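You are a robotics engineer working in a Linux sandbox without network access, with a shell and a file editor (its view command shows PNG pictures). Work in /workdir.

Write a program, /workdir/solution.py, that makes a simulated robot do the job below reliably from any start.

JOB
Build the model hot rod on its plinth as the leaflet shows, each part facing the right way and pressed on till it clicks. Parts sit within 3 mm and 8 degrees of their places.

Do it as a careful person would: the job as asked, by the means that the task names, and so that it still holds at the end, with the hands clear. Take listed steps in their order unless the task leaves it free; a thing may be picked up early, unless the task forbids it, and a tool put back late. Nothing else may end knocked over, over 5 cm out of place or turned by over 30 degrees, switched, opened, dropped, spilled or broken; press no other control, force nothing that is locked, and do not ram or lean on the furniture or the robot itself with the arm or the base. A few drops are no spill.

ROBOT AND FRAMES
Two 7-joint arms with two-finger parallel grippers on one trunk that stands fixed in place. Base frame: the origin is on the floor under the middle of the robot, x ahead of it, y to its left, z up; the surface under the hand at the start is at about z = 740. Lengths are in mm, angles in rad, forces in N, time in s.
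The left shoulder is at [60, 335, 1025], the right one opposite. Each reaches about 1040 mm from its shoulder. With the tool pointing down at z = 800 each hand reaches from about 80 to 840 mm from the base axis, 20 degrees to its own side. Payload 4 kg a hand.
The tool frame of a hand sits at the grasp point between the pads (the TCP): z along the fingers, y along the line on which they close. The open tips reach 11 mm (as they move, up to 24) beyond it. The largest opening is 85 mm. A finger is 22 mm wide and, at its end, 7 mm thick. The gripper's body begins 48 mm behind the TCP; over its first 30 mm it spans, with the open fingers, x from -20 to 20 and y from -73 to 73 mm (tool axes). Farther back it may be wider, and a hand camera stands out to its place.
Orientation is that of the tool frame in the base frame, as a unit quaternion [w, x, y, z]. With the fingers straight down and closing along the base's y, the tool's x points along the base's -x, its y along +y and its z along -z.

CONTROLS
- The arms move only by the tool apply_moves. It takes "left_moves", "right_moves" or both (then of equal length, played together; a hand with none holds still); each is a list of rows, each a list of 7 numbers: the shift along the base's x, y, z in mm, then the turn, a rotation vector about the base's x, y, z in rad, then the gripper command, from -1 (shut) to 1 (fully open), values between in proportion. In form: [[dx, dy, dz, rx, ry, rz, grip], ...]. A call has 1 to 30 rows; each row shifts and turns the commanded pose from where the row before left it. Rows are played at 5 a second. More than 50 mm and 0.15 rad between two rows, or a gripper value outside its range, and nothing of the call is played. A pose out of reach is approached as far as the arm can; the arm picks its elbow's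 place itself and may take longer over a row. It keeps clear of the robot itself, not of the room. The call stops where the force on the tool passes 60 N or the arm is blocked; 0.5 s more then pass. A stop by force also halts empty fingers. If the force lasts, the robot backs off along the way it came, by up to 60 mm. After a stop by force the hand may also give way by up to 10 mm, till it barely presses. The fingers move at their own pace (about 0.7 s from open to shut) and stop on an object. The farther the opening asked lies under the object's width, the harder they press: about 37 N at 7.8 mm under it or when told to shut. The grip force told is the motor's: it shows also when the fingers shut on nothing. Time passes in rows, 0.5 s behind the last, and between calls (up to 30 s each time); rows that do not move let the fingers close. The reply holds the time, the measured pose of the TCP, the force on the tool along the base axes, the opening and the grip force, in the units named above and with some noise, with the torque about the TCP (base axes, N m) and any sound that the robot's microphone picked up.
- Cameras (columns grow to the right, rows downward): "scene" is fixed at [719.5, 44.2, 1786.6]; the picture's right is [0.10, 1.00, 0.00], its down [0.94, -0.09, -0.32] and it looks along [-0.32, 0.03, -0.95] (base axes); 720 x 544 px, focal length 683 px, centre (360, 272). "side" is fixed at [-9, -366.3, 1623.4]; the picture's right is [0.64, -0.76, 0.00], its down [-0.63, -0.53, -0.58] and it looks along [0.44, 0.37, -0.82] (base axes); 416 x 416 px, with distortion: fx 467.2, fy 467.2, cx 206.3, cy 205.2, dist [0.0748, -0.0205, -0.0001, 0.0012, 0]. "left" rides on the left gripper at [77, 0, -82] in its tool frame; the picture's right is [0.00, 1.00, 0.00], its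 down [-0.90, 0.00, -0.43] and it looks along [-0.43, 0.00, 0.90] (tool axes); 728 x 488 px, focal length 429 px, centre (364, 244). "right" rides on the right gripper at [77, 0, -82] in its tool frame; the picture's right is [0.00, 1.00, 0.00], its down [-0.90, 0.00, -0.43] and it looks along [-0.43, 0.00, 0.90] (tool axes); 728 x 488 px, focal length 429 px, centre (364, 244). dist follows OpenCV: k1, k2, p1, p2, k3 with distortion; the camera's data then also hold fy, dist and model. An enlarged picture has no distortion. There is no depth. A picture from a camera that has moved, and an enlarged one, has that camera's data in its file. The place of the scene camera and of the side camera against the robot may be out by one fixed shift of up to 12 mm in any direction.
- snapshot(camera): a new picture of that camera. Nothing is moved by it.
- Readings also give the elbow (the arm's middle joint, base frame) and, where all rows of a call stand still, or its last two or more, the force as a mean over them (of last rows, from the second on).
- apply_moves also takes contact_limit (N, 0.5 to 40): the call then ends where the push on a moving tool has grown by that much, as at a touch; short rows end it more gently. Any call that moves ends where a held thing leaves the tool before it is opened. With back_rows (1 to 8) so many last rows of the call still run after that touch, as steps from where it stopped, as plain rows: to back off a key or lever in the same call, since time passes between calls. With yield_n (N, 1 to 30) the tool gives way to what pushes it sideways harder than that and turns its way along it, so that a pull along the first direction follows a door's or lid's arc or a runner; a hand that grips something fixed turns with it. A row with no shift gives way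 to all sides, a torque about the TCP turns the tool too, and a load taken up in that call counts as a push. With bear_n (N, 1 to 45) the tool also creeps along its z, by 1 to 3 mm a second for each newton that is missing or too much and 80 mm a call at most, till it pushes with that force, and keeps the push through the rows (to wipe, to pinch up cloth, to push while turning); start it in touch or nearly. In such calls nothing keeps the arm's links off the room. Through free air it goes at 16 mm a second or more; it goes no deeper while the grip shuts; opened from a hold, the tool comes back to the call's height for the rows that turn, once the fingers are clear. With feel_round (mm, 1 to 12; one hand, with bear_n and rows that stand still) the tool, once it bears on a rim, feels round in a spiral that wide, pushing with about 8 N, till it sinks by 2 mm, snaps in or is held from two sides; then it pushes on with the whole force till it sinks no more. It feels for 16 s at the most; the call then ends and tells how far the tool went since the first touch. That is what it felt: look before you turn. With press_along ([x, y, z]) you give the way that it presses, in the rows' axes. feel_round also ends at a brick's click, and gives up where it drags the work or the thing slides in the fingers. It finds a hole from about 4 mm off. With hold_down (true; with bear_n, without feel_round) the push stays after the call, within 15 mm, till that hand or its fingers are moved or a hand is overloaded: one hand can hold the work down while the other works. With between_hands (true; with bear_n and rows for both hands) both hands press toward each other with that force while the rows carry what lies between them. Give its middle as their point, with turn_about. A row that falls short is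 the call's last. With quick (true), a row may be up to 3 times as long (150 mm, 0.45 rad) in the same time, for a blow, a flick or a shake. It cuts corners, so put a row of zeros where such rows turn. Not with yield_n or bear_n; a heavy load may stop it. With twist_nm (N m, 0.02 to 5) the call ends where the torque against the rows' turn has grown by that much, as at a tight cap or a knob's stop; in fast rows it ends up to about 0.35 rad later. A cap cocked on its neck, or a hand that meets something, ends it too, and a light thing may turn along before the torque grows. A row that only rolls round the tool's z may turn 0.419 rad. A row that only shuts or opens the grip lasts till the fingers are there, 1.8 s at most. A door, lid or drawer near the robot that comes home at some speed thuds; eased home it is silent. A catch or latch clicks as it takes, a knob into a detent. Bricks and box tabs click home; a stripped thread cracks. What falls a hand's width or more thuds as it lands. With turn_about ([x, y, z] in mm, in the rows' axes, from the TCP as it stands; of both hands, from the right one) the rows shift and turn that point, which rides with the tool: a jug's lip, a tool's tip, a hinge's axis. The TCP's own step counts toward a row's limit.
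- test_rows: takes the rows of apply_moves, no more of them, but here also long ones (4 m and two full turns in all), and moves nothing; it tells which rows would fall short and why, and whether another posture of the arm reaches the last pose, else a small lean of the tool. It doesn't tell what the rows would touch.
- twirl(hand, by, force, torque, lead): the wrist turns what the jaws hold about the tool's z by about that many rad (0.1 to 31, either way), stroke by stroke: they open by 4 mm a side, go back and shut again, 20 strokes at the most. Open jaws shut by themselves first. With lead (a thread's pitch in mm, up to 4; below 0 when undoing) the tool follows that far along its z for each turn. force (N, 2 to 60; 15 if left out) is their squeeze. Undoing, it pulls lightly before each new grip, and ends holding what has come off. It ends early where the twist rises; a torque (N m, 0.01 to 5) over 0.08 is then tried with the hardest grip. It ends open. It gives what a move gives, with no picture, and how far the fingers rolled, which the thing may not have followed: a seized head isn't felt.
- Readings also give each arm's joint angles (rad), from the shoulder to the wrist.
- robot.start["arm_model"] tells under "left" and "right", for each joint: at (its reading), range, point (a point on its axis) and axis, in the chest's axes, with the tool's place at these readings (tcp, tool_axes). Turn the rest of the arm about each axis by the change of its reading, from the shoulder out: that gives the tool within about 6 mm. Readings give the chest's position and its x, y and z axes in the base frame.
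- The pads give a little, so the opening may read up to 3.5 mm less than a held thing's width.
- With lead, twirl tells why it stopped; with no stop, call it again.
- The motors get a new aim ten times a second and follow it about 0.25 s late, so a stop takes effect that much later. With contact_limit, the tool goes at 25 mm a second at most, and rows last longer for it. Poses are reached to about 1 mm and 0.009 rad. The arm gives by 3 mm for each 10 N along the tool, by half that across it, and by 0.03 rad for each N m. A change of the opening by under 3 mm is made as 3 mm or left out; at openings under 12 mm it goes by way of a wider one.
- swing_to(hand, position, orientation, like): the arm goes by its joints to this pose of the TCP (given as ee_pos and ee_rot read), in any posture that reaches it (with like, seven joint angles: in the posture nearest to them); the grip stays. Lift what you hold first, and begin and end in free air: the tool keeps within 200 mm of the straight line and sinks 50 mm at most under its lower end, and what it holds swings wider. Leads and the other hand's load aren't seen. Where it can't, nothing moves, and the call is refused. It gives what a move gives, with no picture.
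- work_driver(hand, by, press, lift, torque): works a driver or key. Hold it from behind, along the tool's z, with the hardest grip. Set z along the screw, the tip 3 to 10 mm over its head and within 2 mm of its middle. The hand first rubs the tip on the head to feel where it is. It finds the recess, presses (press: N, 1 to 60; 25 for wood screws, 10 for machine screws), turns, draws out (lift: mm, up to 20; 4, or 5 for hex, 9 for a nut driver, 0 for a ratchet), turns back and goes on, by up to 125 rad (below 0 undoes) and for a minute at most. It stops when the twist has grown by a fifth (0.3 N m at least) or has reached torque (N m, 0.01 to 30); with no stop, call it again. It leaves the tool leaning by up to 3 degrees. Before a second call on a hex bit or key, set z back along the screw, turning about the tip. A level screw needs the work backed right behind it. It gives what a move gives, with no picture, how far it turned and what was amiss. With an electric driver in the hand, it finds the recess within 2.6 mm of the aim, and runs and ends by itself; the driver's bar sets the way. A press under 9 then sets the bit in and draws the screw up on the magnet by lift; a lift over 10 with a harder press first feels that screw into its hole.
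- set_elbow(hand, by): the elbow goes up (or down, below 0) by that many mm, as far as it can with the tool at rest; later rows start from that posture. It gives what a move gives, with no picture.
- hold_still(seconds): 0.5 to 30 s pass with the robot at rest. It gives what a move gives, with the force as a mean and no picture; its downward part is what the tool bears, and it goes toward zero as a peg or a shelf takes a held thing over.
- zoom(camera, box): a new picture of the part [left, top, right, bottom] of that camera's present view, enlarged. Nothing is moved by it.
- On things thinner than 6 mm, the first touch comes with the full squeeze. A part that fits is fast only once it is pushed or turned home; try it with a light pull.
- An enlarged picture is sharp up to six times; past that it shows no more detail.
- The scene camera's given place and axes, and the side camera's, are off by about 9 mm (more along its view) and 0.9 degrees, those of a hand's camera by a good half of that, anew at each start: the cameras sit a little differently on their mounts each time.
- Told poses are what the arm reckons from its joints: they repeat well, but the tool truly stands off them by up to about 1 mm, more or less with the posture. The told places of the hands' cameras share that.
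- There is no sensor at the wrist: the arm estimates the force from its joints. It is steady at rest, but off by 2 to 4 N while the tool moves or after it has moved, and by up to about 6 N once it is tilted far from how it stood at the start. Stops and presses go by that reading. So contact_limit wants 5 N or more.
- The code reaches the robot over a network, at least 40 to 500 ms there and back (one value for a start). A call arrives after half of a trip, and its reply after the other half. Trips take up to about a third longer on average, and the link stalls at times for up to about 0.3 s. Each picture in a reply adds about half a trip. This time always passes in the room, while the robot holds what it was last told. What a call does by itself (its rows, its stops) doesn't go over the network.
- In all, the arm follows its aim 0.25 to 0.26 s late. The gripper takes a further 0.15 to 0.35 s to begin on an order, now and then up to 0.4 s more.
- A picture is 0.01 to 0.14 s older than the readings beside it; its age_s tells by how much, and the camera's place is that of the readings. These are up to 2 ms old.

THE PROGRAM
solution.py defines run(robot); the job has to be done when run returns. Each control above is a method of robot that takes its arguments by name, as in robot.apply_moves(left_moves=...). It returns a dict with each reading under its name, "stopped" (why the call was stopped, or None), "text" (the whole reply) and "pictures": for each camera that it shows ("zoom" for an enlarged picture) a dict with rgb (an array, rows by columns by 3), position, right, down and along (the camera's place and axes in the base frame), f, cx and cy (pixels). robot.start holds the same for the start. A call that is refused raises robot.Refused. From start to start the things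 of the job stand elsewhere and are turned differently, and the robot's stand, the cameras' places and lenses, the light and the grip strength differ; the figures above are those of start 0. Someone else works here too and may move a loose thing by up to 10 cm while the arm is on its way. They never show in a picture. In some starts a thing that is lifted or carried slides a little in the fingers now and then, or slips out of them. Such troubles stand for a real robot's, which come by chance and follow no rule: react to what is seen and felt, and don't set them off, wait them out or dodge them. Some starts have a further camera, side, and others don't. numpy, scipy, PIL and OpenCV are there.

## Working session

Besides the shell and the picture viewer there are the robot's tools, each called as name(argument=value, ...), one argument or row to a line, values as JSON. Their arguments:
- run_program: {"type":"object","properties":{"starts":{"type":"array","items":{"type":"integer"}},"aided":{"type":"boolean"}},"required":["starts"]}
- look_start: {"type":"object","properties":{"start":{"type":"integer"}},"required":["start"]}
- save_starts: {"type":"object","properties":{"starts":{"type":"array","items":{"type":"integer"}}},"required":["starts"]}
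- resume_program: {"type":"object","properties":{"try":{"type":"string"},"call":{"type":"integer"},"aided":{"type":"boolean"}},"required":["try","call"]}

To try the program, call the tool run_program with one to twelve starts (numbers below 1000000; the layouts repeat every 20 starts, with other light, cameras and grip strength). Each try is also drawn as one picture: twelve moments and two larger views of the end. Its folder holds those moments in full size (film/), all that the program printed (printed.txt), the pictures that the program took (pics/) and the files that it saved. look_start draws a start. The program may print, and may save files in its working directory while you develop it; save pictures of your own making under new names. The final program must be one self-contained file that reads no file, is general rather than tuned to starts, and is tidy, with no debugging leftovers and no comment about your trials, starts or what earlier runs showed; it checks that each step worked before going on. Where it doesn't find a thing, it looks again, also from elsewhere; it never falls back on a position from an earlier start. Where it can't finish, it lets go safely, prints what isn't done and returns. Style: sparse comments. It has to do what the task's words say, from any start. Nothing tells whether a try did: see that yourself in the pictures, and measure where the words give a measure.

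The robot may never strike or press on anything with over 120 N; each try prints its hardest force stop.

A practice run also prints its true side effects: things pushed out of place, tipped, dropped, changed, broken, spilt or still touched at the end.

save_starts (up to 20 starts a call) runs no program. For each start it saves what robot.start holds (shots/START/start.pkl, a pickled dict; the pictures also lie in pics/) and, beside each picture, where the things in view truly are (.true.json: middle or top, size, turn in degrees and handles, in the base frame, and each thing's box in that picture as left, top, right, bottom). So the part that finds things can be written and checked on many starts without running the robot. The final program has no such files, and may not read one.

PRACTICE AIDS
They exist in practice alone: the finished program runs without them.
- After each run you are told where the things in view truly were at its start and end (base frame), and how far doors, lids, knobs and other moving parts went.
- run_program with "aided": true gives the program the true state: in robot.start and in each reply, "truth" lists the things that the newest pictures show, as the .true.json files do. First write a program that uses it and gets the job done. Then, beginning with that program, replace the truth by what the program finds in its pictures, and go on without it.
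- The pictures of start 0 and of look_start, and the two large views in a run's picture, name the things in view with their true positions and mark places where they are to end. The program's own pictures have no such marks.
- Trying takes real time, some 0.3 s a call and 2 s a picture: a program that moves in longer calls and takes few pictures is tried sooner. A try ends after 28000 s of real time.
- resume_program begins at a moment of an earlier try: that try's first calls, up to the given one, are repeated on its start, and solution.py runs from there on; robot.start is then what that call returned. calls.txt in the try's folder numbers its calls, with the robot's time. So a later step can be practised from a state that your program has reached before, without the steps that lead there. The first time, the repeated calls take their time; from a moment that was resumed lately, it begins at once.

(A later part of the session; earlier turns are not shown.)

```bash
cd /workdir; cat src/a_geometry.py src/b_kit.py src/b_parts.py
```

```text
"""Builds the model hot rod on its plinth, in the order of the leaflet.

Every part is modelled as a union of convex pieces. The hand cameras are calibrated on the
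chassis, parts are located by fitting their edges to several pictures, and a part that lies
the wrong way up is turned over on the table. Lengths are in mm; poses are 4x4.
"""
import itertools
import re
from contextlib import suppress
from copy import copy
from functools import cached_property, lru_cache

import cv2
import numpy as np
from scipy.sparse import csr_matrix
from scipy.sparse.csgraph import dijkstra
from scipy.spatial import ConvexHull, cKDTree
from scipy.spatial.transform import Rotation

X, Y, Z = np.eye(3)
HANDS = ('left', 'right')


# ---------------------------------------------------------------- geometry

def unit(v):
    v = np.asarray(v, float)
    return v / np.maximum(np.linalg.norm(v, axis=-1, keepdims=True), 1e-12)


def turn(vector):
    return cv2.Rodrigues(np.asarray(vector, float))[0]


def turn_vector(R):
    return Rotation.from_matrix(R).as_rotvec()


def pose(p=(0, 0, 0), R=np.eye(3)):
    T = np.eye(4)
    T[:3, :3], T[:3, 3] = R, p
    return T


def inverse(T):
    return pose(-T[:3, :3].T @ T[:3, 3], T[:3, :3].T)


def apply(T, points):
    return np.asarray(points, float) @ T[:3, :3].T + T[:3, 3]


def shifted(T, by):
    return pose(T[:3, 3] + by, T[:3, :3])


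def nudged(T, step, pivot):
    """T shifted by step[:3] and turned by step[3:] about the pivot, in the outer frame."""
    R = turn(step[3:])
    return pose(pivot + step[:3] - R @ pivot, R) @ T


def gap(A, B, point=(0, 0, 0)):
    """Distance at a point of the body, and angle, between two of its poses."""
    cos = (np.trace(A[:3, :3].T @ B[:3, :3]) - 1) / 2
    return np.linalg.norm(apply(A, point) - apply(B, point)), np.arccos(np.clip(cos, -1, 1))


def frame(z, y):
    """Axes with this z, and a y as near to the given one as can be."""
    z = unit(z)
    x = unit(np.cross(y, z))
    return np.stack([x, np.cross(z, x), z], axis=-1)


def across(v):
    return unit(np.cross(v, X if abs(v[0]) < 0.8 * np.linalg.norm(v) else Y))


def sphere_points(n):
    k = np.arange(n) + 0.5
    z, a = 1 - 2 * k / n, np.pi * (1 + 5 ** 0.5) * k
    return np.c_[np.sqrt(1 - z * z) * np.cos(a), np.sqrt(1 - z * z) * np.sin(a), z]


def box(x, y, z):
    """Corners of a box; a single number stands for the span from -it to +it."""
    spans = [(-s, s) if np.isscalar(s) else s for s in (x, y, z)]
    return np.array(list(itertools.product(*spans)), float)


def circle(centre, axis, radius, n=16):
    u = across(axis)
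    a = np.arange(n)[:, None] * 2 * np.pi / n
    return np.asarray(centre) + radius * (np.cos(a) * u + np.sin(a) * np.cross(unit(axis), u))


def lathe(origin, axis, profile, n=16):
    return np.vstack([circle(np.asarray(origin) + at * unit(axis), axis, r, n) for at, r in profile])


def rod(a, b, radius, n=16):
    axis = np.subtract(b, a)
    return lathe(a, axis, [(0, radius), (np.linalg.norm(axis), radius)], n)


def tube(path, radius, n=12):
    """Convex pieces of a pipe with mitred bends."""
    path = np.asarray(path, float)
    way = unit(np.diff(path, axis=0))
    mitres = unit(np.vstack([way[:1], way[:-1] + way[1:], way[-1:]]))
    pieces = []
    for k, along in enumerate(way):
        ring = circle((0, 0, 0), along, radius, n)
        pieces.append(np.vstack([path[j] + ring - np.outer(ring @ mitres[j] / (along @ mitres[j]), along)
                                 for j in (k, k + 1)]))
    return pieces


def mirrored(points):
    """The points (x, y, z) together with (x, -y, z)."""
    points = np.asarray(points, float)
    return np.vstack([points, points * [1, -1, 1]])


def peg(x, y, z, half_x, half_y):
    return np.vstack([box(half_x, half_y, (0, 4.1)), box(half_x - 0.9, half_y - 0.9, (4.1, 5))]) + [x, y, z]


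def panel(x, y, z):
    """The corners, in order, of a box that is flat in one of its spans."""
    corners = box(x, y, z)
    flat = np.ptp(corners, axis=0).argmin()
    return corners.reshape(2, 2, 2, 3).take(0, flat).reshape(4, 3)[[0, 1, 3, 2]]


def socket(half_x, half_y):
    return 'any', panel(half_x, half_y, 0)


class Solid:
    """A union of convex pieces, each given by its corner points."""

    def __init__(self, pieces):
        self.pieces = [np.asarray(p, float) for p in pieces]
        self.hulls = [ConvexHull(p) for p in self.pieces]
        planes = [h.equations[np.unique(h.equations.round(3) + 0.0, axis=0, return_index=True)[1]]
                  for h in self.hulls]
        self.planes = [p.astype(np.float32) for p in planes]
        self.all_planes = np.vstack(self.planes)
        self.starts = np.cumsum([0] + [len(p) for p in planes[:-1]])
        self.corners = np.vstack(self.pieces)
        self.low, self.high = self.corners.min(0), self.corners.max(0)
        self.centre = (self.low + self.high) / 2
        self.radius = np.linalg.norm(self.corners - self.centre, axis=1).max()
        self.middles = np.array([(p.min(0) + p.max(0)) / 2 for p in self.pieces])
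        self.radii = np.array([np.linalg.norm(p - m, axis=1).max() for p, m in zip(self.pieces, self.middles)])
        self.opaque = np.ones(len(self.pieces), bool)

    @cached_property
    def outermost(self):
        return self.corners[ConvexHull(self.corners).vertices]

    def piece_distances(self, points):
        """For each piece and point, how far outside the point is (below 0 inside)."""
        heights = self.all_planes[:, :3] @ np.asarray(points, np.float32).T + self.all_planes[:, 3:]
        return np.maximum.reduceat(heights, self.starts, axis=0)

    def distance(self, points):
        return self.piece_distances(points).min(0)

    def hides(self, points, eye, skin=0.12):
        """Whether the solid stands between each point and the eye."""
        rays = eye - points
        to_middles = self.middles - eye
        reach = to_middles @ unit(rays).T
        near = self.opaque[:, None] & ((to_middles ** 2).sum(1)[:, None] - reach ** 2 < self.radii[:, None] ** 2)
        hidden = np.zeros(len(points), bool)
        starts, rays = points.astype(np.float32), rays.astype(np.float32)
        for planes, candidates in zip(self.planes, near):
            k = np.flatnonzero(candidates & ~hidden)
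            if len(k):
                slope = planes[:, :3] @ rays[k].T + 1e-9
                t = -(planes[:, :3] @ starts[k].T + planes[:, 3:] + skin) / slope
                enter = np.where(slope < 0, t, 0).max(0, initial=0)
                hidden[k] = enter < np.where(slope > 0, t, 1).min(0, initial=1)
        return hidden

    def spans(self, points, way):
        """Where the lines through the points along a way first enter and last leave the solid."""
        first, last = np.full(len(points), np.inf), np.full(len(points), -np.inf)
        for planes in self.planes:
            slope = planes[:, :3] @ way + 1e-9
            t = -(points @ planes[:, :3].T + planes[:, 3]) / slope
            enter, leave = t[:, slope < 0].max(1), t[:, slope > 0].min(1)
            hit = enter < leave
            first[hit], last[hit] = np.minimum(first, enter)[hit], np.maximum(last, leave)[hit]
        return first, last

    def hull_edges(self):
        """(piece, corner, corner, normal, normal) for each edge of each piece."""
        for i, h in enumerate(self.hulls):
            normals = h.equations[:, :3]
            for f, k in zip(*np.nonzero(h.neighbors > np.arange(len(normals))[:, None])):
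                g = h.neighbors[f, k]
                if normals[f] @ normals[g] < 0.9995:
                    a, b = np.delete(h.simplices[f], k)
                    yield i, a, b, normals[f], normals[g]

    def surface(self, step):
        """Evenly spread points of the outer surface, their normals and their pieces."""
        points, normals, owners = [], [], []
        for i, (h, corners) in enumerate(zip(self.hulls, self.pieces)):
            triangles = corners[h.simplices]
            sides = triangles[:, 1:] - triangles[:, :1]
            area = np.linalg.norm(np.cross(sides[:, 0], sides[:, 1]), axis=1) / 2
            n = int(area.sum() / step ** 2 * 5) + 8
            rng = np.random.default_rng(i)
            f = rng.choice(len(area), n, p=area / area.sum())
            uv = rng.random((n, 2))
            uv = np.where(uv.sum(1, keepdims=True) > 1, 1 - uv, uv)
            points.append(triangles[f, 0] + np.einsum('nk,nkj->nj', uv, sides[f]))
            normals.append(h.equations[f, :3])
            owners.append(np.full(n, i))
        points, normals, owners = np.vstack(points), np.vstack(normals), np.concatenate(owners)
        keep = thinned(points, step)
        keep = keep[self.distance(points[keep] + 0.1 * normals[keep]) > 0]
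        return points[keep], normals[keep], owners[keep]


def thinned(points, step):
    cells = np.floor(points / step).astype(np.int64) + 2 ** 19
    return np.unique(cells @ [2 ** 40, 2 ** 20, 1], return_index=True)[1]


class Shape(Solid):
    """A solid with paint, and with points along the edges that a picture can show."""

    def __init__(self, painted, decals=(), step=1.5):
        super().__init__([piece for _, piece in painted])
        self.paints = np.array([paint for paint, _ in painted], object)
        self.step, self.opaque = step, self.paints != 'glass'
        outlines = [outline for _, outline in decals]
        self.nodes = np.vstack([self.corners, *outlines])
        first = np.cumsum([0] + [len(p) for p in self.pieces])
        edges = [(first[i] + a, first[i] + b, i, n, m) for i, a, b, n, m in self.hull_edges()]
        at = first[-1]
        for outline in outlines:
            edges += [(at + k, at + (k + 1) % len(outline), -1, X, -X) for k in range(len(outline))]
            at += len(outline)
        a, b, owner, n1, n2 = (np.array(v) for v in zip(*edges))
        length = np.linalg.norm(self.nodes[b] - self.nodes[a], axis=1)
        count = np.maximum(np.round(length / step), 1).astype(int)
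        k = np.repeat(np.arange(len(a)), count)
        t = (np.concatenate([np.arange(c) for c in count]) + 0.5) / count[k]
        points = self.nodes[a[k]] * (1 - t[:, None]) + self.nodes[b[k]] * t[:, None]
        tangents = unit(self.nodes[b[k]] - self.nodes[a[k]])
        crease = (n1[k] * n2[k]).sum(1) < np.cos(0.6)
        keep = (self.piece_distances(points)[self.opaque].min(0) > -0.1) & (self.opaque[owner[k]] | (owner[k] < 0))
        keep &= ~(crease & self.is_seam(points, tangents) & (owner[k] >= 0))
        k = k[keep]
        self.edge_points, self.tangents, self.crease = points[keep], tangents[keep], crease[keep]
        self.faces, self.lengths, self.edge_owner = (n1[k], n2[k]), (length / count)[k], owner[k]
        self.anchors = a[k], b[k], t[keep]
        self.spots, self.spot_normals, owners = self.surface(1.3 * step)
        self.spot_paints = self.paints[owners]
        for paint, outline in decals:
            if paint:
                normal = unit(np.cross(outline[1] - outline[0], outline[2] - outline[0]))
                slab = Solid([np.vstack([outline - 0.3 * normal, outline + 0.3 * normal])])
                self.spot_paints[slab.distance(self.spots) < 0] = paint

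    def is_seam(self, points, tangents):
        """Where two pieces of one paint meet flush, or a pipe goes on, there is no edge to see."""
        u = unit(np.cross(tangents, [0.53, 0.71, 0.46]))
        v = np.cross(tangents, u)
        inside = np.array([self.piece_distances(points + 0.2 * (np.cos(a) * u + np.sin(a) * v)) < 0
                           for a in np.arange(12) * np.pi / 6]) & self.opaque[:, None]
        touched, filled = inside.any(0), inside.any(1).sum(0)
        paints = sum(touched[self.paints == paint].any(0).astype(int) for paint in set(self.paints))
        return (filled == 12) | ((touched.sum(0) > 1) & (abs(filled - 6) <= 1) & (paints == 1))

    def seen_edges(self, eye):
        """Indices of the edge points that show from the eye (given in the shape's frame)."""
        rays = eye - self.edge_points
        a, b = ((rays * n).sum(1) > 0 for n in self.faces)
        k = np.flatnonzero((a != b) | (self.crease & a))
        k = k[abs((unit(rays[k]) * self.tangents[k]).sum(1)) < 0.96]
        return k[~self.hides(self.edge_points[k], eye)]

    def seen_spots(self, eye):
        """Indices of the surface points that show from the eye, and the area that each stands for."""
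        facing = (unit(eye - self.spots) * self.spot_normals).sum(1)
        k = np.flatnonzero(facing > 0.1)
        k = k[~self.hides(self.spots[k], eye)]
        return k, facing[k] * (1.15 * self.step) ** 2


class Assembly(Shape):
    """Shapes, each in its place, as one."""

    def __init__(self, placed):
        Solid.__init__(self, [apply(T, piece) for shape, T in placed for piece in shape.pieces])
        self.edge_points = np.vstack([apply(T, shape.edge_points) for shape, T in placed])
        self.tangents = np.vstack([shape.tangents @ T[:3, :3].T for shape, T in placed])
        self.faces = [np.vstack([shape.faces[k] @ T[:3, :3].T for shape, T in placed]) for k in (0, 1)]
        for name in ('crease', 'lengths', 'opaque'):
            setattr(self, name, np.concatenate([getattr(shape, name) for shape, _ in placed]))


# ---------------------------------------------------------------- the kit
# The car's nose points along -x. A part's origin is the middle of its socket's mouth.

TABLE, BOARD, DECK = 740.0, 8.0, 49.0
FRONT_AXLE, REAR_AXLE = (-88, 36, 37.9), (76, 33, 42.9)
HOLD_DOWN_SPOTS = [(x, 15, DECK) for x in range(-98, 99, 14)] + [(x, y, 15.6) for x in (-125, 124) for y in (0, 30)]


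def chassis_shape():
    pieces = [('wood', box(134.5, 61.6, (0, 15.6))), ('frame', box((-110.5, 108.5), 17.1, (45, DECK)))]
    pieces += [('steel', peg(x, 0, DECK, a, b)) for x, a, b in (
        (-104, 2.5, 6), (-87, 2.5, 8), (-48, 10, 5), (26, 14, 8), (73, 2.5, 10), (97, 4, 6))]
    pieces += [('black', rod((x, 0, 15.6), (x, 0, 45), 5.9)) for x in (-50, 40)]
    for (x, y, z), radius, end, paint in ((FRONT_AXLE, 2.6, 44.7, 'steel'), (REAR_AXLE, 4.1, 51.5, 'frame')):
        pieces.append((paint, rod((x, 2.7 - y, z), (x, y - 2.7, z), radius)))
        for out in (Y, -Y):
            pieces += [('steel', lathe((x, 0, z), out, [(y - 2.7, 6.4), (y, 6.4)])),
                       ('steel', lathe((x, 0, z), out, [(y, 2.25), (end - 0.9, 2.25), (end, 1.35)]))]
    for s in (1, -1):
        pieces += [('frame', box((-111.6, 109.6), (s * 17.1, s * 22.65), (41.1, 48.35))),
                   ('frame', box((-65.8, -30.2), (s * 22.65, s * 36.9), (43.9, DECK))),
                   ('steel', peg(-48, s * 31, DECK, 9, 2.45))]
    return Shape(pieces, step=2.5)


def stand_shape():
    lean = turn(0.535 * Y)
    cells = [(None, panel(0, (y - 100, y), (z, z + 88)) @ lean.T) for y in (200, 100, 0, -100) for z in (14, 102, 190)]
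    return Shape([('white', box((0, 3), 210, (3, 309)) @ lean.T)], cells, step=8)


CHASSIS, STAND = chassis_shape(), stand_shape()
MAT = Shape([('wood', box(99.6, 119.6, (0, BOARD)))], step=5)
RACK = Shape([('wood', box(25.6, 81.6, (0, BOARD)))], step=5)


def wheel_model(radius, width):
    """The hole is at z = 0, the whitewall at z = width."""
    tyre = lathe((0, 0, 0), Z, [(0, radius - 2.6), (2.6, radius), (width - 2.6, radius), (width, radius - 2.6)], 32)
    inner = [('yellow', circle((0, 0, 0), Z, 0.59 * radius, 24)), ('any', circle((0, 0, 0), Z, 2.6, 12))]
    outer = [(paint, circle((0, 0, width), Z, share * radius, 24)) for paint, share in (('white', 0.78), ('hub', 0.59))]
    return [('black', tyre)], inner + outer


def engine_model():
    length, waist, knee, top = 20.0, 12.0, 15.0, 30.1
    vee = mirrored([(x, y, z) for x in (-length, length) for y, z in ((waist, knee), (20.3, 23.4), (12.0, top))])
    bell = mirrored([(x, y, z) for x, y, span in ((length, 11.4, (1.4, 22.6)), (30.7, 6.1, (2.5, 12.3))) for z in span])
    cover = box(17.5, 3.3, 1.1) @ turn(-0.73 * X).T + [0, 16.8, 27.6]
    pulley = lathe((0, 0, 12.3), X, [(x, 6.8) for x in (-24.4, -21.1)])
    return [('orange', box(length, waist, (0, knee))), ('orange', vee), ('steel', bell), ('black', pulley),
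            ('steel', cover), ('steel', cover * [1, -1, 1]), ('steel', peg(0, 0, top, 6.9, 4.0))], [socket(10.3, 5.3)]


def blower_model():
    length, width, top, shaft, belt = 14.7, 9.9, 14.7, 8.0, -20.9
    ribs = [(None, panel((x - 0.6, x + 0.6), (y, y), (2.2, 14.4))) for x in np.arange(-3, 4) * 4.0 for y in (width, -width)]
    return [('steel', box(length, width, (0, top))), ('steel', peg(0, 0, top, 6.0, 3.0)),
            ('steel', rod((-length, 0, shaft), (belt, 0, shaft), 2.9)),
            ('black', rod((-24.2, 0, shaft), (belt, 0, shaft), 6.4))], [socket(7.3, 4.4)] + ribs


def scoop_model():
    foot, front, rear, wide, slim = 7.5, -16.1, 12.0, 13.0, 7.3
    hood = mirrored([(front, wide, foot), (front, wide, 17.8), (-2.8, 11.9, 17.3), (rear, slim, 10.7), (rear, slim, foot)])
    holes = [('red', circle((front, y * 7.9, 13.0), X, 3.6, 12)) for y in (-1, 0, 1)]
    return [('blue', box(9.8, 7.7, (0, foot))), ('blue', hood)], [socket(6.3, 3.3)] + holes


def radiator_model():
    depth, width, top = 6.0, 17.0, 41.9
    shell = mirrored([(x, y, z) for x in (-depth, depth) for y, z in ((width, 0), (width, 34.1), (14.1, 38.9), (5.1, top))])
    grille = 'grille', panel((-depth, -depth), 13.1, (7.1, 34.0))
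    return [('brass', shell), ('steel', rod((0, 0, top), (0, 0, 44.6), 2.4))], [socket(2.8, 8.4), grille]


def lamps_model():
    spread, bar = 22.0, np.array([0.2, 0, 9.8])
    lamp = lathe((0, spread, 15.6), X, [(-5.2, 7.0), (-2.2, 6.6), (2.2, 5.4), (5.5, 2.0)])
    return [('steel', box(5.7, 10.7, (0, 11.5))), ('steel', rod(bar - spread * Y, bar + spread * Y, 1.5, 10)),
            ('any', lamp), ('any', lamp * [1, -1, 1])], [socket(2.9, 6.3)]


def exhaust_model():
    """The pipes bend toward -y."""
    top, root, bore = 9.5, 1.0, 3.1
    path = np.array([(0, root, top), (0, root, 18.9), (0, -6.9, 29.1)])
    places = (np.arange(4)[:, None] - 3 / 2) * 8.4 * X
    pipes = [('white', piece + at) for piece in tube(path, bore, 10) for at in places]
    mouths = [('black', circle(path[2] + at, path[2] - path[1], 2.3, 10)) for at in places]
    return [('white', box(16.9, 5.9, (0, top)))] + pipes, [socket(9.3, 2.8)] + mouths


def body_model():
    front, dash, back, rear, inner, outer, floor, dash_top = -37.6, -26.0, 35.0, 38.0, 25.6, 28.6, 8.5, 30.4
    wall, seat = box((dash, back), (inner, outer), (floor, 28.2)), peg(14, 25 / 2, floor, 5, 4)
    pieces = [('red', piece) for piece in (
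        box((front, rear), outer, (0, floor)), box((front, dash), outer, (floor, dash_top)),
        box((back, rear), outer, (floor, 32.2)), wall, wall * [1, -1, 1])]
    pieces += [('steel', piece) for piece in (
        seat, seat * [1, -1, 1], peg(-17, -25 / 2, floor, 3, 3), peg(-32, 0, dash_top, 2, 12))]
    return pieces, [socket(14.3, 8.3), ('black', panel((dash, back), inner, (floor, floor)))]


def seat_model():
    width, front, back, rear, cushion, edge = 10.8, -12.5, 9.6, 17.2, 10.0, 2.2
    ball = np.vstack([circle(edge * np.sin(a) * X, X, edge * np.cos(a), 12) for a in np.radians([-90, -60, -30, 0, 30, 60, 90])])
    rest = (box((back + edge, rear - edge), width - edge, (7, 43.5 - edge))[:, None] + ball).reshape(-1, 3)
    seams = [(None, panel((front + 1, back - 1), (y, y + 4), (cushion, cushion))) for y in (-6, 2)]
    return [('cream', piece) for piece in (
        box((front, 11.7), width, (0, cushion)), box((11, rear), width, (0, 6.8)), rest,
        box((back - 0.9, back), 9.8, (cushion, 40.8)))], [socket(5.3, 4.3)] + seams


def column_model():
    top, hub = 10.4, np.array([4.7, 0, 36.7])
    ring = circle(hub, turn(0.44 * Y) @ Z, 10.0, 16)
    rim = tube(np.vstack([ring[-1:], ring, ring[:2]]), 1.4, 12)[1:-1]
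    return [('black', box(7.2, 6.8, (0, top))), ('steel', rod((0, 0, top), hub, 1.7, 10))] + [
        ('black', piece) for piece in rim], [socket(3.3, 3.3)]


def windscreen_model():
    """What shows of the chrome frame is the glint along its middle."""
    foot, width, height, corner = 7.4, 24.3, 31.2, 1.5
    side = np.array([(0, width, foot), (0, width, height - corner), (0, width - corner, height)])
    path = np.vstack([side, side[::-1] * [1, -1, 1]])
    faint = [('glass', piece) for piece in [box(1 / 2, width - 1, (foot, height - 1)), *tube(path, 3 / 2)]]
    return [('steel', piece) for piece in [box(5.4, 25.7, (0, foot)), *tube(path, 0.4)]] + faint, [socket(2.5, 12.3)]


def roll_bar_model():
    foot, width, height, bend, rung = 8.5, 20.1, 62.0, 8.6, 35.9
    side = np.array([(0, width, foot)] + [(0, width - bend * (1 - np.cos(a)), height - bend * (1 - np.sin(a)))
                                          for a in np.radians([0, 30, 60, 90])])
    hoop = tube(np.vstack([side, side[::-1] * [1, -1, 1]]), 2.5)
    return [('yellow', piece) for piece in (
        box(5.9, 23.9, (0, foot)), rod((0, -width, rung), (0, width, rung), 2.2, 12), *hoop)], [socket(2.8, 10.3)]


def tank_model():
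    axis, radius = 19.5, 12.0
    drum = mirrored(lathe((0, 0, axis), Y, [(18.1, radius), (20.2, 7.9), (21.2, 3.0)], 24))
    bands = [(None, circle((0, side * y, axis), Y, radius + 1 / 20, 24)) for side in (1, -1) for y in (8.9, 11.1)]
    return [('black', box(9.7, 12.8, (0, 9.9))), ('green', drum),
            ('steel', rod((0, 0, axis + radius), (0, 0, 34.6), 3.0))], [socket(4.3, 6.3)] + bands
```

```bash
cd /workdir; cat src/c_vision.py src/c_zcolour.py src/d_gripper.py src/e_arm.py
```

```text
# ---------------------------------------------------------------- pictures

def sample(image, uv):
    """The image at pixel positions of shape (rows, columns, 2); zero outside it."""
    return cv2.remap(image, np.ascontiguousarray(uv, np.float32), None, cv2.INTER_LINEAR)


def saturate(contrast):
    return contrast / (contrast + 0.035)


def contrast_along(field, normal):
    nx, ny = normal[:, :1], normal[:, 1:]
    return np.sqrt(np.maximum(field[..., 0] * (nx * nx - ny * ny) + field[..., 1] * 2 * nx * ny, 0))


class View:
    """A picture, the pose of its camera, and the solids that stand in the way in it."""

    def __init__(self, picture, correction=np.eye(4)):
        U, _, Vt = np.linalg.svd(np.array([picture[k] for k in ('right', 'down', 'along')], float).T)
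        self.told = pose(picture['position'], U @ Vt)
        self.T = self.told @ correction
        self.rgb, self.f = np.ascontiguousarray(picture['rgb']), picture['f']
        self.middle = np.array([picture['cx'], picture['cy']]) - 0.5
        self.size = np.array(self.rgb.shape[1::-1])
        self.blockers = []
        self.levels = {}

    @property
    def eye(self):
        return self.T[:3, 3]

    @cached_property
    def softened(self):
        return cv2.GaussianBlur(self.rgb, (0, 0), self.f / 430)

    @cached_property
    def wood(self):
        """The colour that the table has round each 16th pixel."""
        pixels = np.float32(self.softened[::16, ::16])
        warmth, green, _ = np.moveaxis(tints(pixels, self.hand.wood), -1, 0)
        weight = np.float32((abs(warmth) < 0.075) & (abs(green) < 0.04) & (self.free[::16, ::16] > 0))[..., None]
        spread = 25 * self.f / 16 / np.linalg.norm(self.on_level(self.size / 2, TABLE) - self.eye).clip(100, 600)
        sums = cv2.GaussianBlur(np.dstack([pixels * weight, weight]), (0, 0), spread)
        usual = self.hand.wood * np.median(pixels) / self.hand.wood.mean()
        return np.float32((sums[..., :3] + 0.02 * usual) / (sums[..., 3:] + 0.02))

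    def colours(self, uv):
        return tints(sample(self.softened, uv), sample(self.wood, np.clip(uv, 0, self.size - 17) / 16))

    def project(self, points):
        q = (points - self.eye) @ self.T[:3, :3]
        depth = np.maximum(q[..., 2], 1.0)
        return q[..., :2] * (self.f / depth)[..., None] + self.middle, depth

    def rays(self, uv):
        xy = (np.asarray(uv, float) - self.middle) / self.f
        return unit(np.concatenate([xy, np.ones_like(xy[..., :1])], -1) @ self.T[:3, :3].T)

    def on_level(self, uv, z):
        rays = self.rays(uv)
        return self.eye + rays * ((z - self.eye[2]) / np.minimum(rays[..., 2:], -1e-3))

    def shows(self, points, border=3):
        uv, _ = self.project(points)
        seen = ((uv > border) & (uv < self.size - 1 - border)).all(1)
        for solid, T in self.blockers:
            k, back = np.flatnonzero(seen), inverse(T)
            if len(k):
                seen[k] = ~solid.hides(apply(back, points[k]), apply(back, self.eye))
        return seen

    def behind(self, blockers):
        """The same view with more solids in the way."""
        view = copy(self)
        view.blockers = self.blockers + list(blockers)
        view.__dict__.pop('free', None)
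        return view

    @cached_property
    def free(self):
        """255 where no blocker is in the way."""
        free = np.full(self.rgb.shape[:2], 255, np.uint8)
        for solid, T in self.blockers:
            for piece in solid.pieces:
                uv, depth = self.project(apply(T, piece))
                if depth.min() > 15:
                    cv2.fillConvexPoly(free, cv2.convexHull(uv.astype(np.int32)), 0)
        return cv2.erode(free, np.ones((15, 15)))

    def edge_field(self, level):
        """Squared relative contrast at double its direction's angle, at 1 / 2**level of the size."""
        if level not in self.levels:
            image = self.rgb.astype(np.float32)
            for _ in range(level):
                image = cv2.pyrDown(image)
            image = cv2.GaussianBlur(image, (0, 0), 0.5 if level else 0.8)
            gx, gy = (cv2.Scharr(image, -1, *d, scale=1 / 32) for d in ((1, 0), (0, 1)))
            light = cv2.GaussianBlur(image.mean(2), (0, 0), 2.0) + 0.15 * image.mean() + 4
            field = np.dstack([(gx * gx - gy * gy).sum(2), 2 * (gx * gy).sum(2)])
            self.levels[level] = field / (light * light)[..., None]
        return self.levels[level]

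    def edge_lines(self, points, tangents):
        """Pixel, image normal, and the world direction (in px per mm) that moves the edge along it."""
        uv, depth = self.project(points)
        along = unit(self.project(points + 0.1 * tangents)[0] - uv)
        normal = np.stack([-along[..., 1], along[..., 0]], -1)
        lean = -(normal * (uv - self.middle)).sum(-1) / self.f
        way = np.concatenate([normal, lean[..., None]], -1) @ self.T[:3, :3].T
        return uv, normal, way * (self.f / depth)[..., None]


def stitched(tiles):
    """Two rows of two pictures as one, with their exposures evened out."""
    def ratio(a, b):
        return np.median((a.mean((1, 2)) + 1) / (b.mean((1, 2)) + 1))

    (a, b), (c, d) = tiles
    b = b * ratio(a[:, -2:], b[:, :2])
    c = c * ratio(a[-2:].swapaxes(0, 1), c[:2].swapaxes(0, 1))
    d = d * np.sqrt(ratio(c[:, -2:], d[:, :2]) * ratio(b[-2:].swapaxes(0, 1), d[:2].swapaxes(0, 1)))
    return np.vstack([np.hstack([a, b]), np.hstack([c, d])]).clip(0, 255).astype(np.uint8)


def visible_edges(view, shape, T):
    k = shape.seen_edges(apply(inverse(T), view.eye))
    return k[view.shows(apply(T, shape.edge_points[k]))]


def slide_onto(view, shape, T, reach):
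    """The shift of the shape across the line of sight, within reach, that suits the picture best."""
    k = visible_edges(view, shape, T)
    if len(k) < 10:
        return np.zeros(3)
    uv, normal, way = view.edge_lines(apply(T, shape.edge_points[k]), shape.tangents[k] @ T[:3, :3].T)
    scale = np.linalg.norm(way, axis=1).mean()
    level = int(np.clip(np.log2(reach * scale / 10), 0, 3))
    steps = np.arange(-np.ceil(reach * scale / 2 ** level), np.ceil(reach * scale / 2 ** level) + 1)
    shifts = np.stack(np.meshgrid(steps, steps), -1).reshape(-1, 2)
    field = sample(view.edge_field(level), uv[:, None] / 2 ** level + shifts)
    scores = shape.lengths[k] @ saturate(contrast_along(field, normal))
    return view.T[:3, :2] @ shifts[scores.argmax()] * 2 ** level / scale


class Matches:
    """The strongest image edges that lie within reach (mm) of each visible edge point of a shape."""

    def __init__(self, views, shape, T, reach, every=1):
        self.pivot = apply(T, shape.centre)
        found = [self.search(view, shape, T, reach, every) for view in views]
        self.index, self.ways, self.offsets, self.strengths, self.pixels = map(np.concatenate, zip(*found))
        self.lengths = shape.lengths[self.index] * every
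        arms = apply(T, shape.edge_points[self.index]) - self.pivot
        self.jacobian = np.hstack([self.ways, np.cross(arms, self.ways)]).astype(np.float32)

    @staticmethod
    def search(view, shape, T, reach, every):
        k = visible_edges(view, shape, T)[::every]
        if not len(k):
            return k, np.zeros((0, 3)), np.zeros((0, 3)), np.zeros((0, 3)), np.zeros(0)
        uv, normal, way = view.edge_lines(apply(T, shape.edge_points[k]), shape.tangents[k] @ T[:3, :3].T)
        scale = np.linalg.norm(way, axis=1, keepdims=True)
        span = max(1.5 * reach * scale.mean(), 3)
        level = int(np.clip(np.log2(span / 7), 0, 3))
        steps = np.arange(-np.ceil(span / 2 ** level) - 1, np.ceil(span / 2 ** level) + 2)
        field = sample(view.edge_field(level), uv[:, None] / 2 ** level + steps[:, None] * normal[:, None])
        contrast = contrast_along(field, normal)
        before, here, after = contrast[:, :-2], contrast[:, 1:-1], contrast[:, 2:]
        at = steps[1:-1] + np.clip(0.5 * (after - before) / np.maximum(2 * here - before - after, 1e-6), -1, 1)
        strength = np.where((here >= before) & (here > after), saturate(here), 0)
        best = np.arange(len(k))[:, None], np.argsort(-strength, axis=1)[:, :3]
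        return k, way / scale, np.float32(at[best] * 2 ** level / scale), strength[best], 2 ** level / scale[:, 0]

    def nearest(self, steps, width):
        """For each step of the pose and each point: the offset of the edge it suits best, and how well."""
        width = np.float32(np.hypot(width, 0.55 * self.pixels))[:, None]
        misses = self.offsets - (np.float32(steps) @ self.jacobian.T)[..., None]
        suits = self.strengths * np.exp(-0.5 * np.minimum((misses / width) ** 2, 60))
        return self.offsets[np.arange(len(self.index)), suits.argmax(-1)], suits.max(-1)

    def support(self):
        """How well each edge point is borne out by the picture, from 0 to 1."""
        return self.nearest(np.zeros(6), 0.3)[1]

    def information(self):
        return (self.jacobian.T * (self.lengths * self.support())) @ self.jacobian


def fit(views, shape, T, reaches=(3, 1.5, 0.8), stiffness=np.zeros((6, 6)), home=None, starts=24, every=1):
    """Moves the shape onto the pictures' edges, from several starts; stiffness (6x6) holds it to the pose home."""
    home = T if home is None else home
    scale = np.repeat([1, 0.6 * shape.radius], 3)
    draws = np.random.default_rng(0).normal(size=(starts, 6)) * (np.arange(starts) > 0)[:, None]
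    for reach in reaches:
        m = Matches(views, shape, T, reach, every)
        away = np.r_[apply(home, shape.centre) - m.pivot, turn_vector(home[:3, :3] @ T[:3, :3].T)]
        spread = np.linalg.inv(np.diag((2.5 * scale / reach) ** 2) + stiffness / 10)
        steps = draws[:starts if reach > 1 else 1] @ np.linalg.cholesky(spread).T
        products = (m.jacobian[:, :, None] * m.jacobian[:, None]).reshape(-1, 36)
        damping = np.diag(0.5 * scale ** 2)
        for width in reach * np.array([0.35, 0.3, 0.25, 0.2, 0.2]):
            offsets, suits = m.nearest(steps, width)
            w = np.float32(m.lengths * suits)
            H = (w @ products).reshape(-1, 6, 6) + stiffness + damping
            g = (w * offsets) @ m.jacobian + stiffness @ away + steps @ damping
            steps = np.linalg.solve(H, g[..., None])[..., 0]
        strain = np.einsum('ki,ij,kj->k', steps - away, stiffness, steps - away)
        T = nudged(T, steps[(m.nearest(steps, 0.2 * reach)[1] @ m.lengths - 0.5 * strain).argmax()], m.pivot)
    return T


def edge_support(views, shape, T):
    """Mean support of the shape's visible edges, and how many mm of them show."""
    m = Matches(views, shape, T, 0.8)
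    return m.lengths @ m.support() / max(m.lengths.sum(), 1.0), m.lengths.sum()


# Warmth, greenness and log brightness against the wood: mean, spread, and the cost of another colour.
PAINTS = {
    'wood': ((0, 0.005, -0.1), (0.025, 0.02, 0.6), 0),
    'steel': ((-0.135, -0.02, 0), (0.04, 0.025, 0.7), 0.1),
    'glass': ((-0.19, -0.01, 0), (0.06, 0.03, 0.6), 0.3),
    'black': ((-0.14, -0.025, -1.0), (0.06, 0.03, 0.4), 0.5),
    'grille': ((-0.12, -0.02, -0.5), (0.07, 0.03, 0.8), 0.6),
    'white': ((-0.125, -0.02, 0.3), (0.04, 0.02, 0.4), 0.5),
    'cream': ((-0.06, 0.01, 0.35), (0.035, 0.015, 0.4), 0.15),
    'orange': ((0.22, -0.04, -0.2), (0.08, 0.025, 0.6), 0.5),
    'blue': ((-0.42, -0.09, -0.1), (0.12, 0.04, 0.7), 0.5),
    'brass': ((0.2, 0.07, -0.3), (0.08, 0.025, 0.8), 0.5),
    'yellow': ((0.25, 0.11, -0.1), (0.09, 0.035, 0.6), 0.5),
    'green': ((-0.13, 0.17, -0.5), (0.08, 0.06, 0.6), 0.5),
    'red': ((0.35, -0.18, -0.8), (0.15, 0.07, 0.8), 0.5)}
COLOUR_WEIGHT = 0.12


def tints(rgb, wood):
    q = (rgb + np.float32(4)) / np.float32(wood + 4)
    total = q.sum(-1)
    return np.stack([(q[..., 0] - q[..., 2]) / total, 1.5 * q[..., 1] / total - 0.5, np.log(total / 3)], -1)


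def likeness(colours, paint):
    mean, spread, _ = PAINTS[paint]
    return np.exp(-0.5 * (((colours - np.float32(mean)) / np.float32(spread)) ** 2).sum(-1))


def paint_evidence(colours, paint):
    """From about 1 where the colours are those of the paint to below 0 where they are not."""
    if paint not in PAINTS:
        return np.zeros(colours.shape[:-1], np.float32)
    own, cost = likeness(colours, paint), PAINTS[paint][2]
    return (1 + cost) * own / (own + likeness(colours, 'wood') + 0.1) - cost


def paint_support(views, shape, T):
    """Mean evidence for the paints of the shape's visible faces, and how many square mm of them show."""
    total = area = 0.0
    for view in views:
        k, areas = shape.seen_spots(apply(inverse(T), view.eye))
        points = apply(T, shape.spots[k])
        seen = view.shows(points)
        if seen.any():
            paints, areas = shape.spot_paints[k[seen]], areas[seen]
            colours = view.colours(view.project(points[seen])[0][None])[0]
            total += sum(areas[paints == p] @ paint_evidence(colours[paints == p], p) for p in set(paints))
            area += areas.sum()
    return total / max(area, 1.0), area


# ---------------------------------------------------------------- the gripper

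DOWN = np.diag([-1.0, 1.0, -1.0])
CAMERA = pose((76.6, 0, -82.0), frame((-np.sin(0.4451), 0, np.cos(0.4451)), (-1, 0, 0)))


def tip_reach(opening):
    """How far beyond the TCP the finger tips stand at this opening."""
    return np.sqrt(57.5 ** 2 - (opening / 2 - 5.7) ** 2) - 33.0


def link(a, b, half_width, radius):
    return np.vstack([rod((-half_width, *p), (half_width, *p), radius, 8) for p in (a, b)])


@lru_cache(None)
def gripper(opening):
    """The hand as a solid in its tool frame; the two pads come first."""
    y, tip = opening / 2, tip_reach(opening)
    swing = 0.8 * (1 - opening / 85)
    knuckle, joint = (y + 7.5, tip - 44.5), (y + 25.5, tip - 51)
    crank = (30.6 + 31.7 * np.cos(swing - 0.117), -83.5 + 31.7 * np.sin(swing - 0.117))
    finger = [box(11, (y, y + 7.5), (tip - 37.5, tip)),
              box(7.5, (y + 7, y + 13), (tip - 38, tip - 5)),
              link(knuckle, joint, 13.5, 6.5),
              link(knuckle, (13.2, -77.5), 17, 6.5),
              link(joint, crank, 16, 6.5),
              link(crank, (30.6, -83.5), 7, 8)]
    body = [np.vstack([box(15, 22, (-49, -48)), box(20, 43, (-102, -78))]),
            lathe((0, 0, 0), Z, [(-100, 39), (-180, 39), (-215, 47), (-300, 47)], 12),
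            box((-57, -30), 19, (-123, -83)),
            np.vstack([box((64, 99), 18, (-118, -83)), box((35, 36), 6, (-130, -116))]),
            box((30, 77), 47, (-172, -133))]
    return Solid([piece * [1, side, 1] for piece in finger for side in (1, -1)] + body)


@lru_cache(None)
def fingers(opening):
    """What the hand's own camera can see of it."""
    return Solid(gripper(opening).pieces[:13])


def hand_spheres(opening):
    """Rows of x, y, z and radius that cover the hand."""
    y, tip = opening / 2, tip_reach(opening)
    sides = [(0, y + 6, tip - 9, 15), (0, y + 7, tip - 28, 16), (0, y + 16, tip - 48, 23),
             (0, 52, -74, 29), (55, 24, -152, 35)]
    return np.array([(x, s * y, z, r) for x, y, z, r in sides for s in (1, -1)] + [
        (0, 0, -72, 33), (0, 0, -120, 44), (0, 0, -170, 46), (-42, 0, -103, 30), (81, 0, -100, 29)])


# ---------------------------------------------------------------- the arms

def reading_pose(reading, hand):
    w, x, y, z = reading[hand + '_ee_rot']
    return pose(reading[hand + '_ee_pos'], Rotation.from_quat([x, y, z, w]).as_matrix())


class Arm:
    """Kinematics of one arm, for many postures at once."""

    def __init__(self, start, hand):
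        model = start['arm_model'][hand]
        chest = pose(start['chest position'], np.array(start['chest axes']).T)
        self.at, self.limits = np.array(model['at']), np.array(model['range'])[:, 1]
        self.lower = np.array(model['range'])[:, 0]
        self.points = apply(chest, model['point'])
        self.axes = unit(np.array(model['axis']) @ chest[:3, :3].T)
        self.tool = chest @ pose(model['tcp'], frame(*np.array(model['tool_axes'])[[2, 1]]))
        self.skews = np.cross(np.eye(3), self.axes[:, None])

    def forward(self, q):
        """Tool poses, and a point and the direction of each joint's axis."""
        angles = (np.atleast_2d(q) - self.at)[..., None, None]
        turns = np.eye(3) + np.sin(angles) * self.skews + (1 - np.cos(angles)) * (self.skews @ self.skews)
        n = len(angles)
        R, p = np.broadcast_to(np.eye(3), (n, 3, 3)), np.zeros((n, 3))
        points, axes = np.empty((n, 7, 3)), np.empty((n, 7, 3))
        for j in range(7):
            points[:, j], axes[:, j] = R @ self.points[j] + p, R @ self.axes[j]
            R = R @ turns[:, j]
            p = points[:, j] - R @ self.points[j]
        T = np.tile(np.eye(4), (n, 1, 1))
        T[:, :3, :3], T[:, :3, 3] = R @ self.tool[:3, :3], R @ self.tool[:3, 3] + p
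        return T, points, axes

    def margin(self, q):
        """How far the joint nearest to its end is from it."""
        return np.minimum(self.limits - q, q - self.lower).min(-1)

    def solve(self, goals, q, rounds=25, ease=0.0):
        """Postures near the seeds q that reach the goals, and whether they do."""
        q = np.array(q, float)
        for k in range(rounds + 1):
            T, points, axes = self.forward(q)
            twist = Rotation.from_matrix(goals[..., :3, :3] @ T[:, :3, :3].transpose(0, 2, 1)).as_rotvec()
            error = np.c_[(goals[..., :3, 3] - T[:, :3, 3]) / 300, twist]
            if k == rounds or (not ease and abs(error).max() < 1e-3):
                return q, np.linalg.norm(error, axis=1) < 6e-3
            Jt = np.concatenate([np.cross(axes, T[:, None, :3, 3] - points) / 300, axes], 2)
            J = Jt.transpose(0, 2, 1)
            back = Jt @ np.linalg.inv(J @ Jt + 2e-3 * np.eye(6))
            drift = ease * self.easing(q) if k < rounds - 4 else np.zeros_like(q)
            step = drift + (back @ (error - (J @ drift[..., None])[..., 0])[..., None])[..., 0]
            q += step / np.maximum(1, abs(step).max(1, keepdims=True) / 0.5)
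            q = np.clip(q, self.lower + 0.02, self.limits - 0.02)

    def easing(self, q):
        """The way out of the joints' ends and toward an upright elbow."""
        push = np.maximum(0.6 - (q - self.lower), 0) - np.maximum(0.6 - (self.limits - q), 0)
        push[:, 2] -= 0.15 * q[:, 2]
        return push
```

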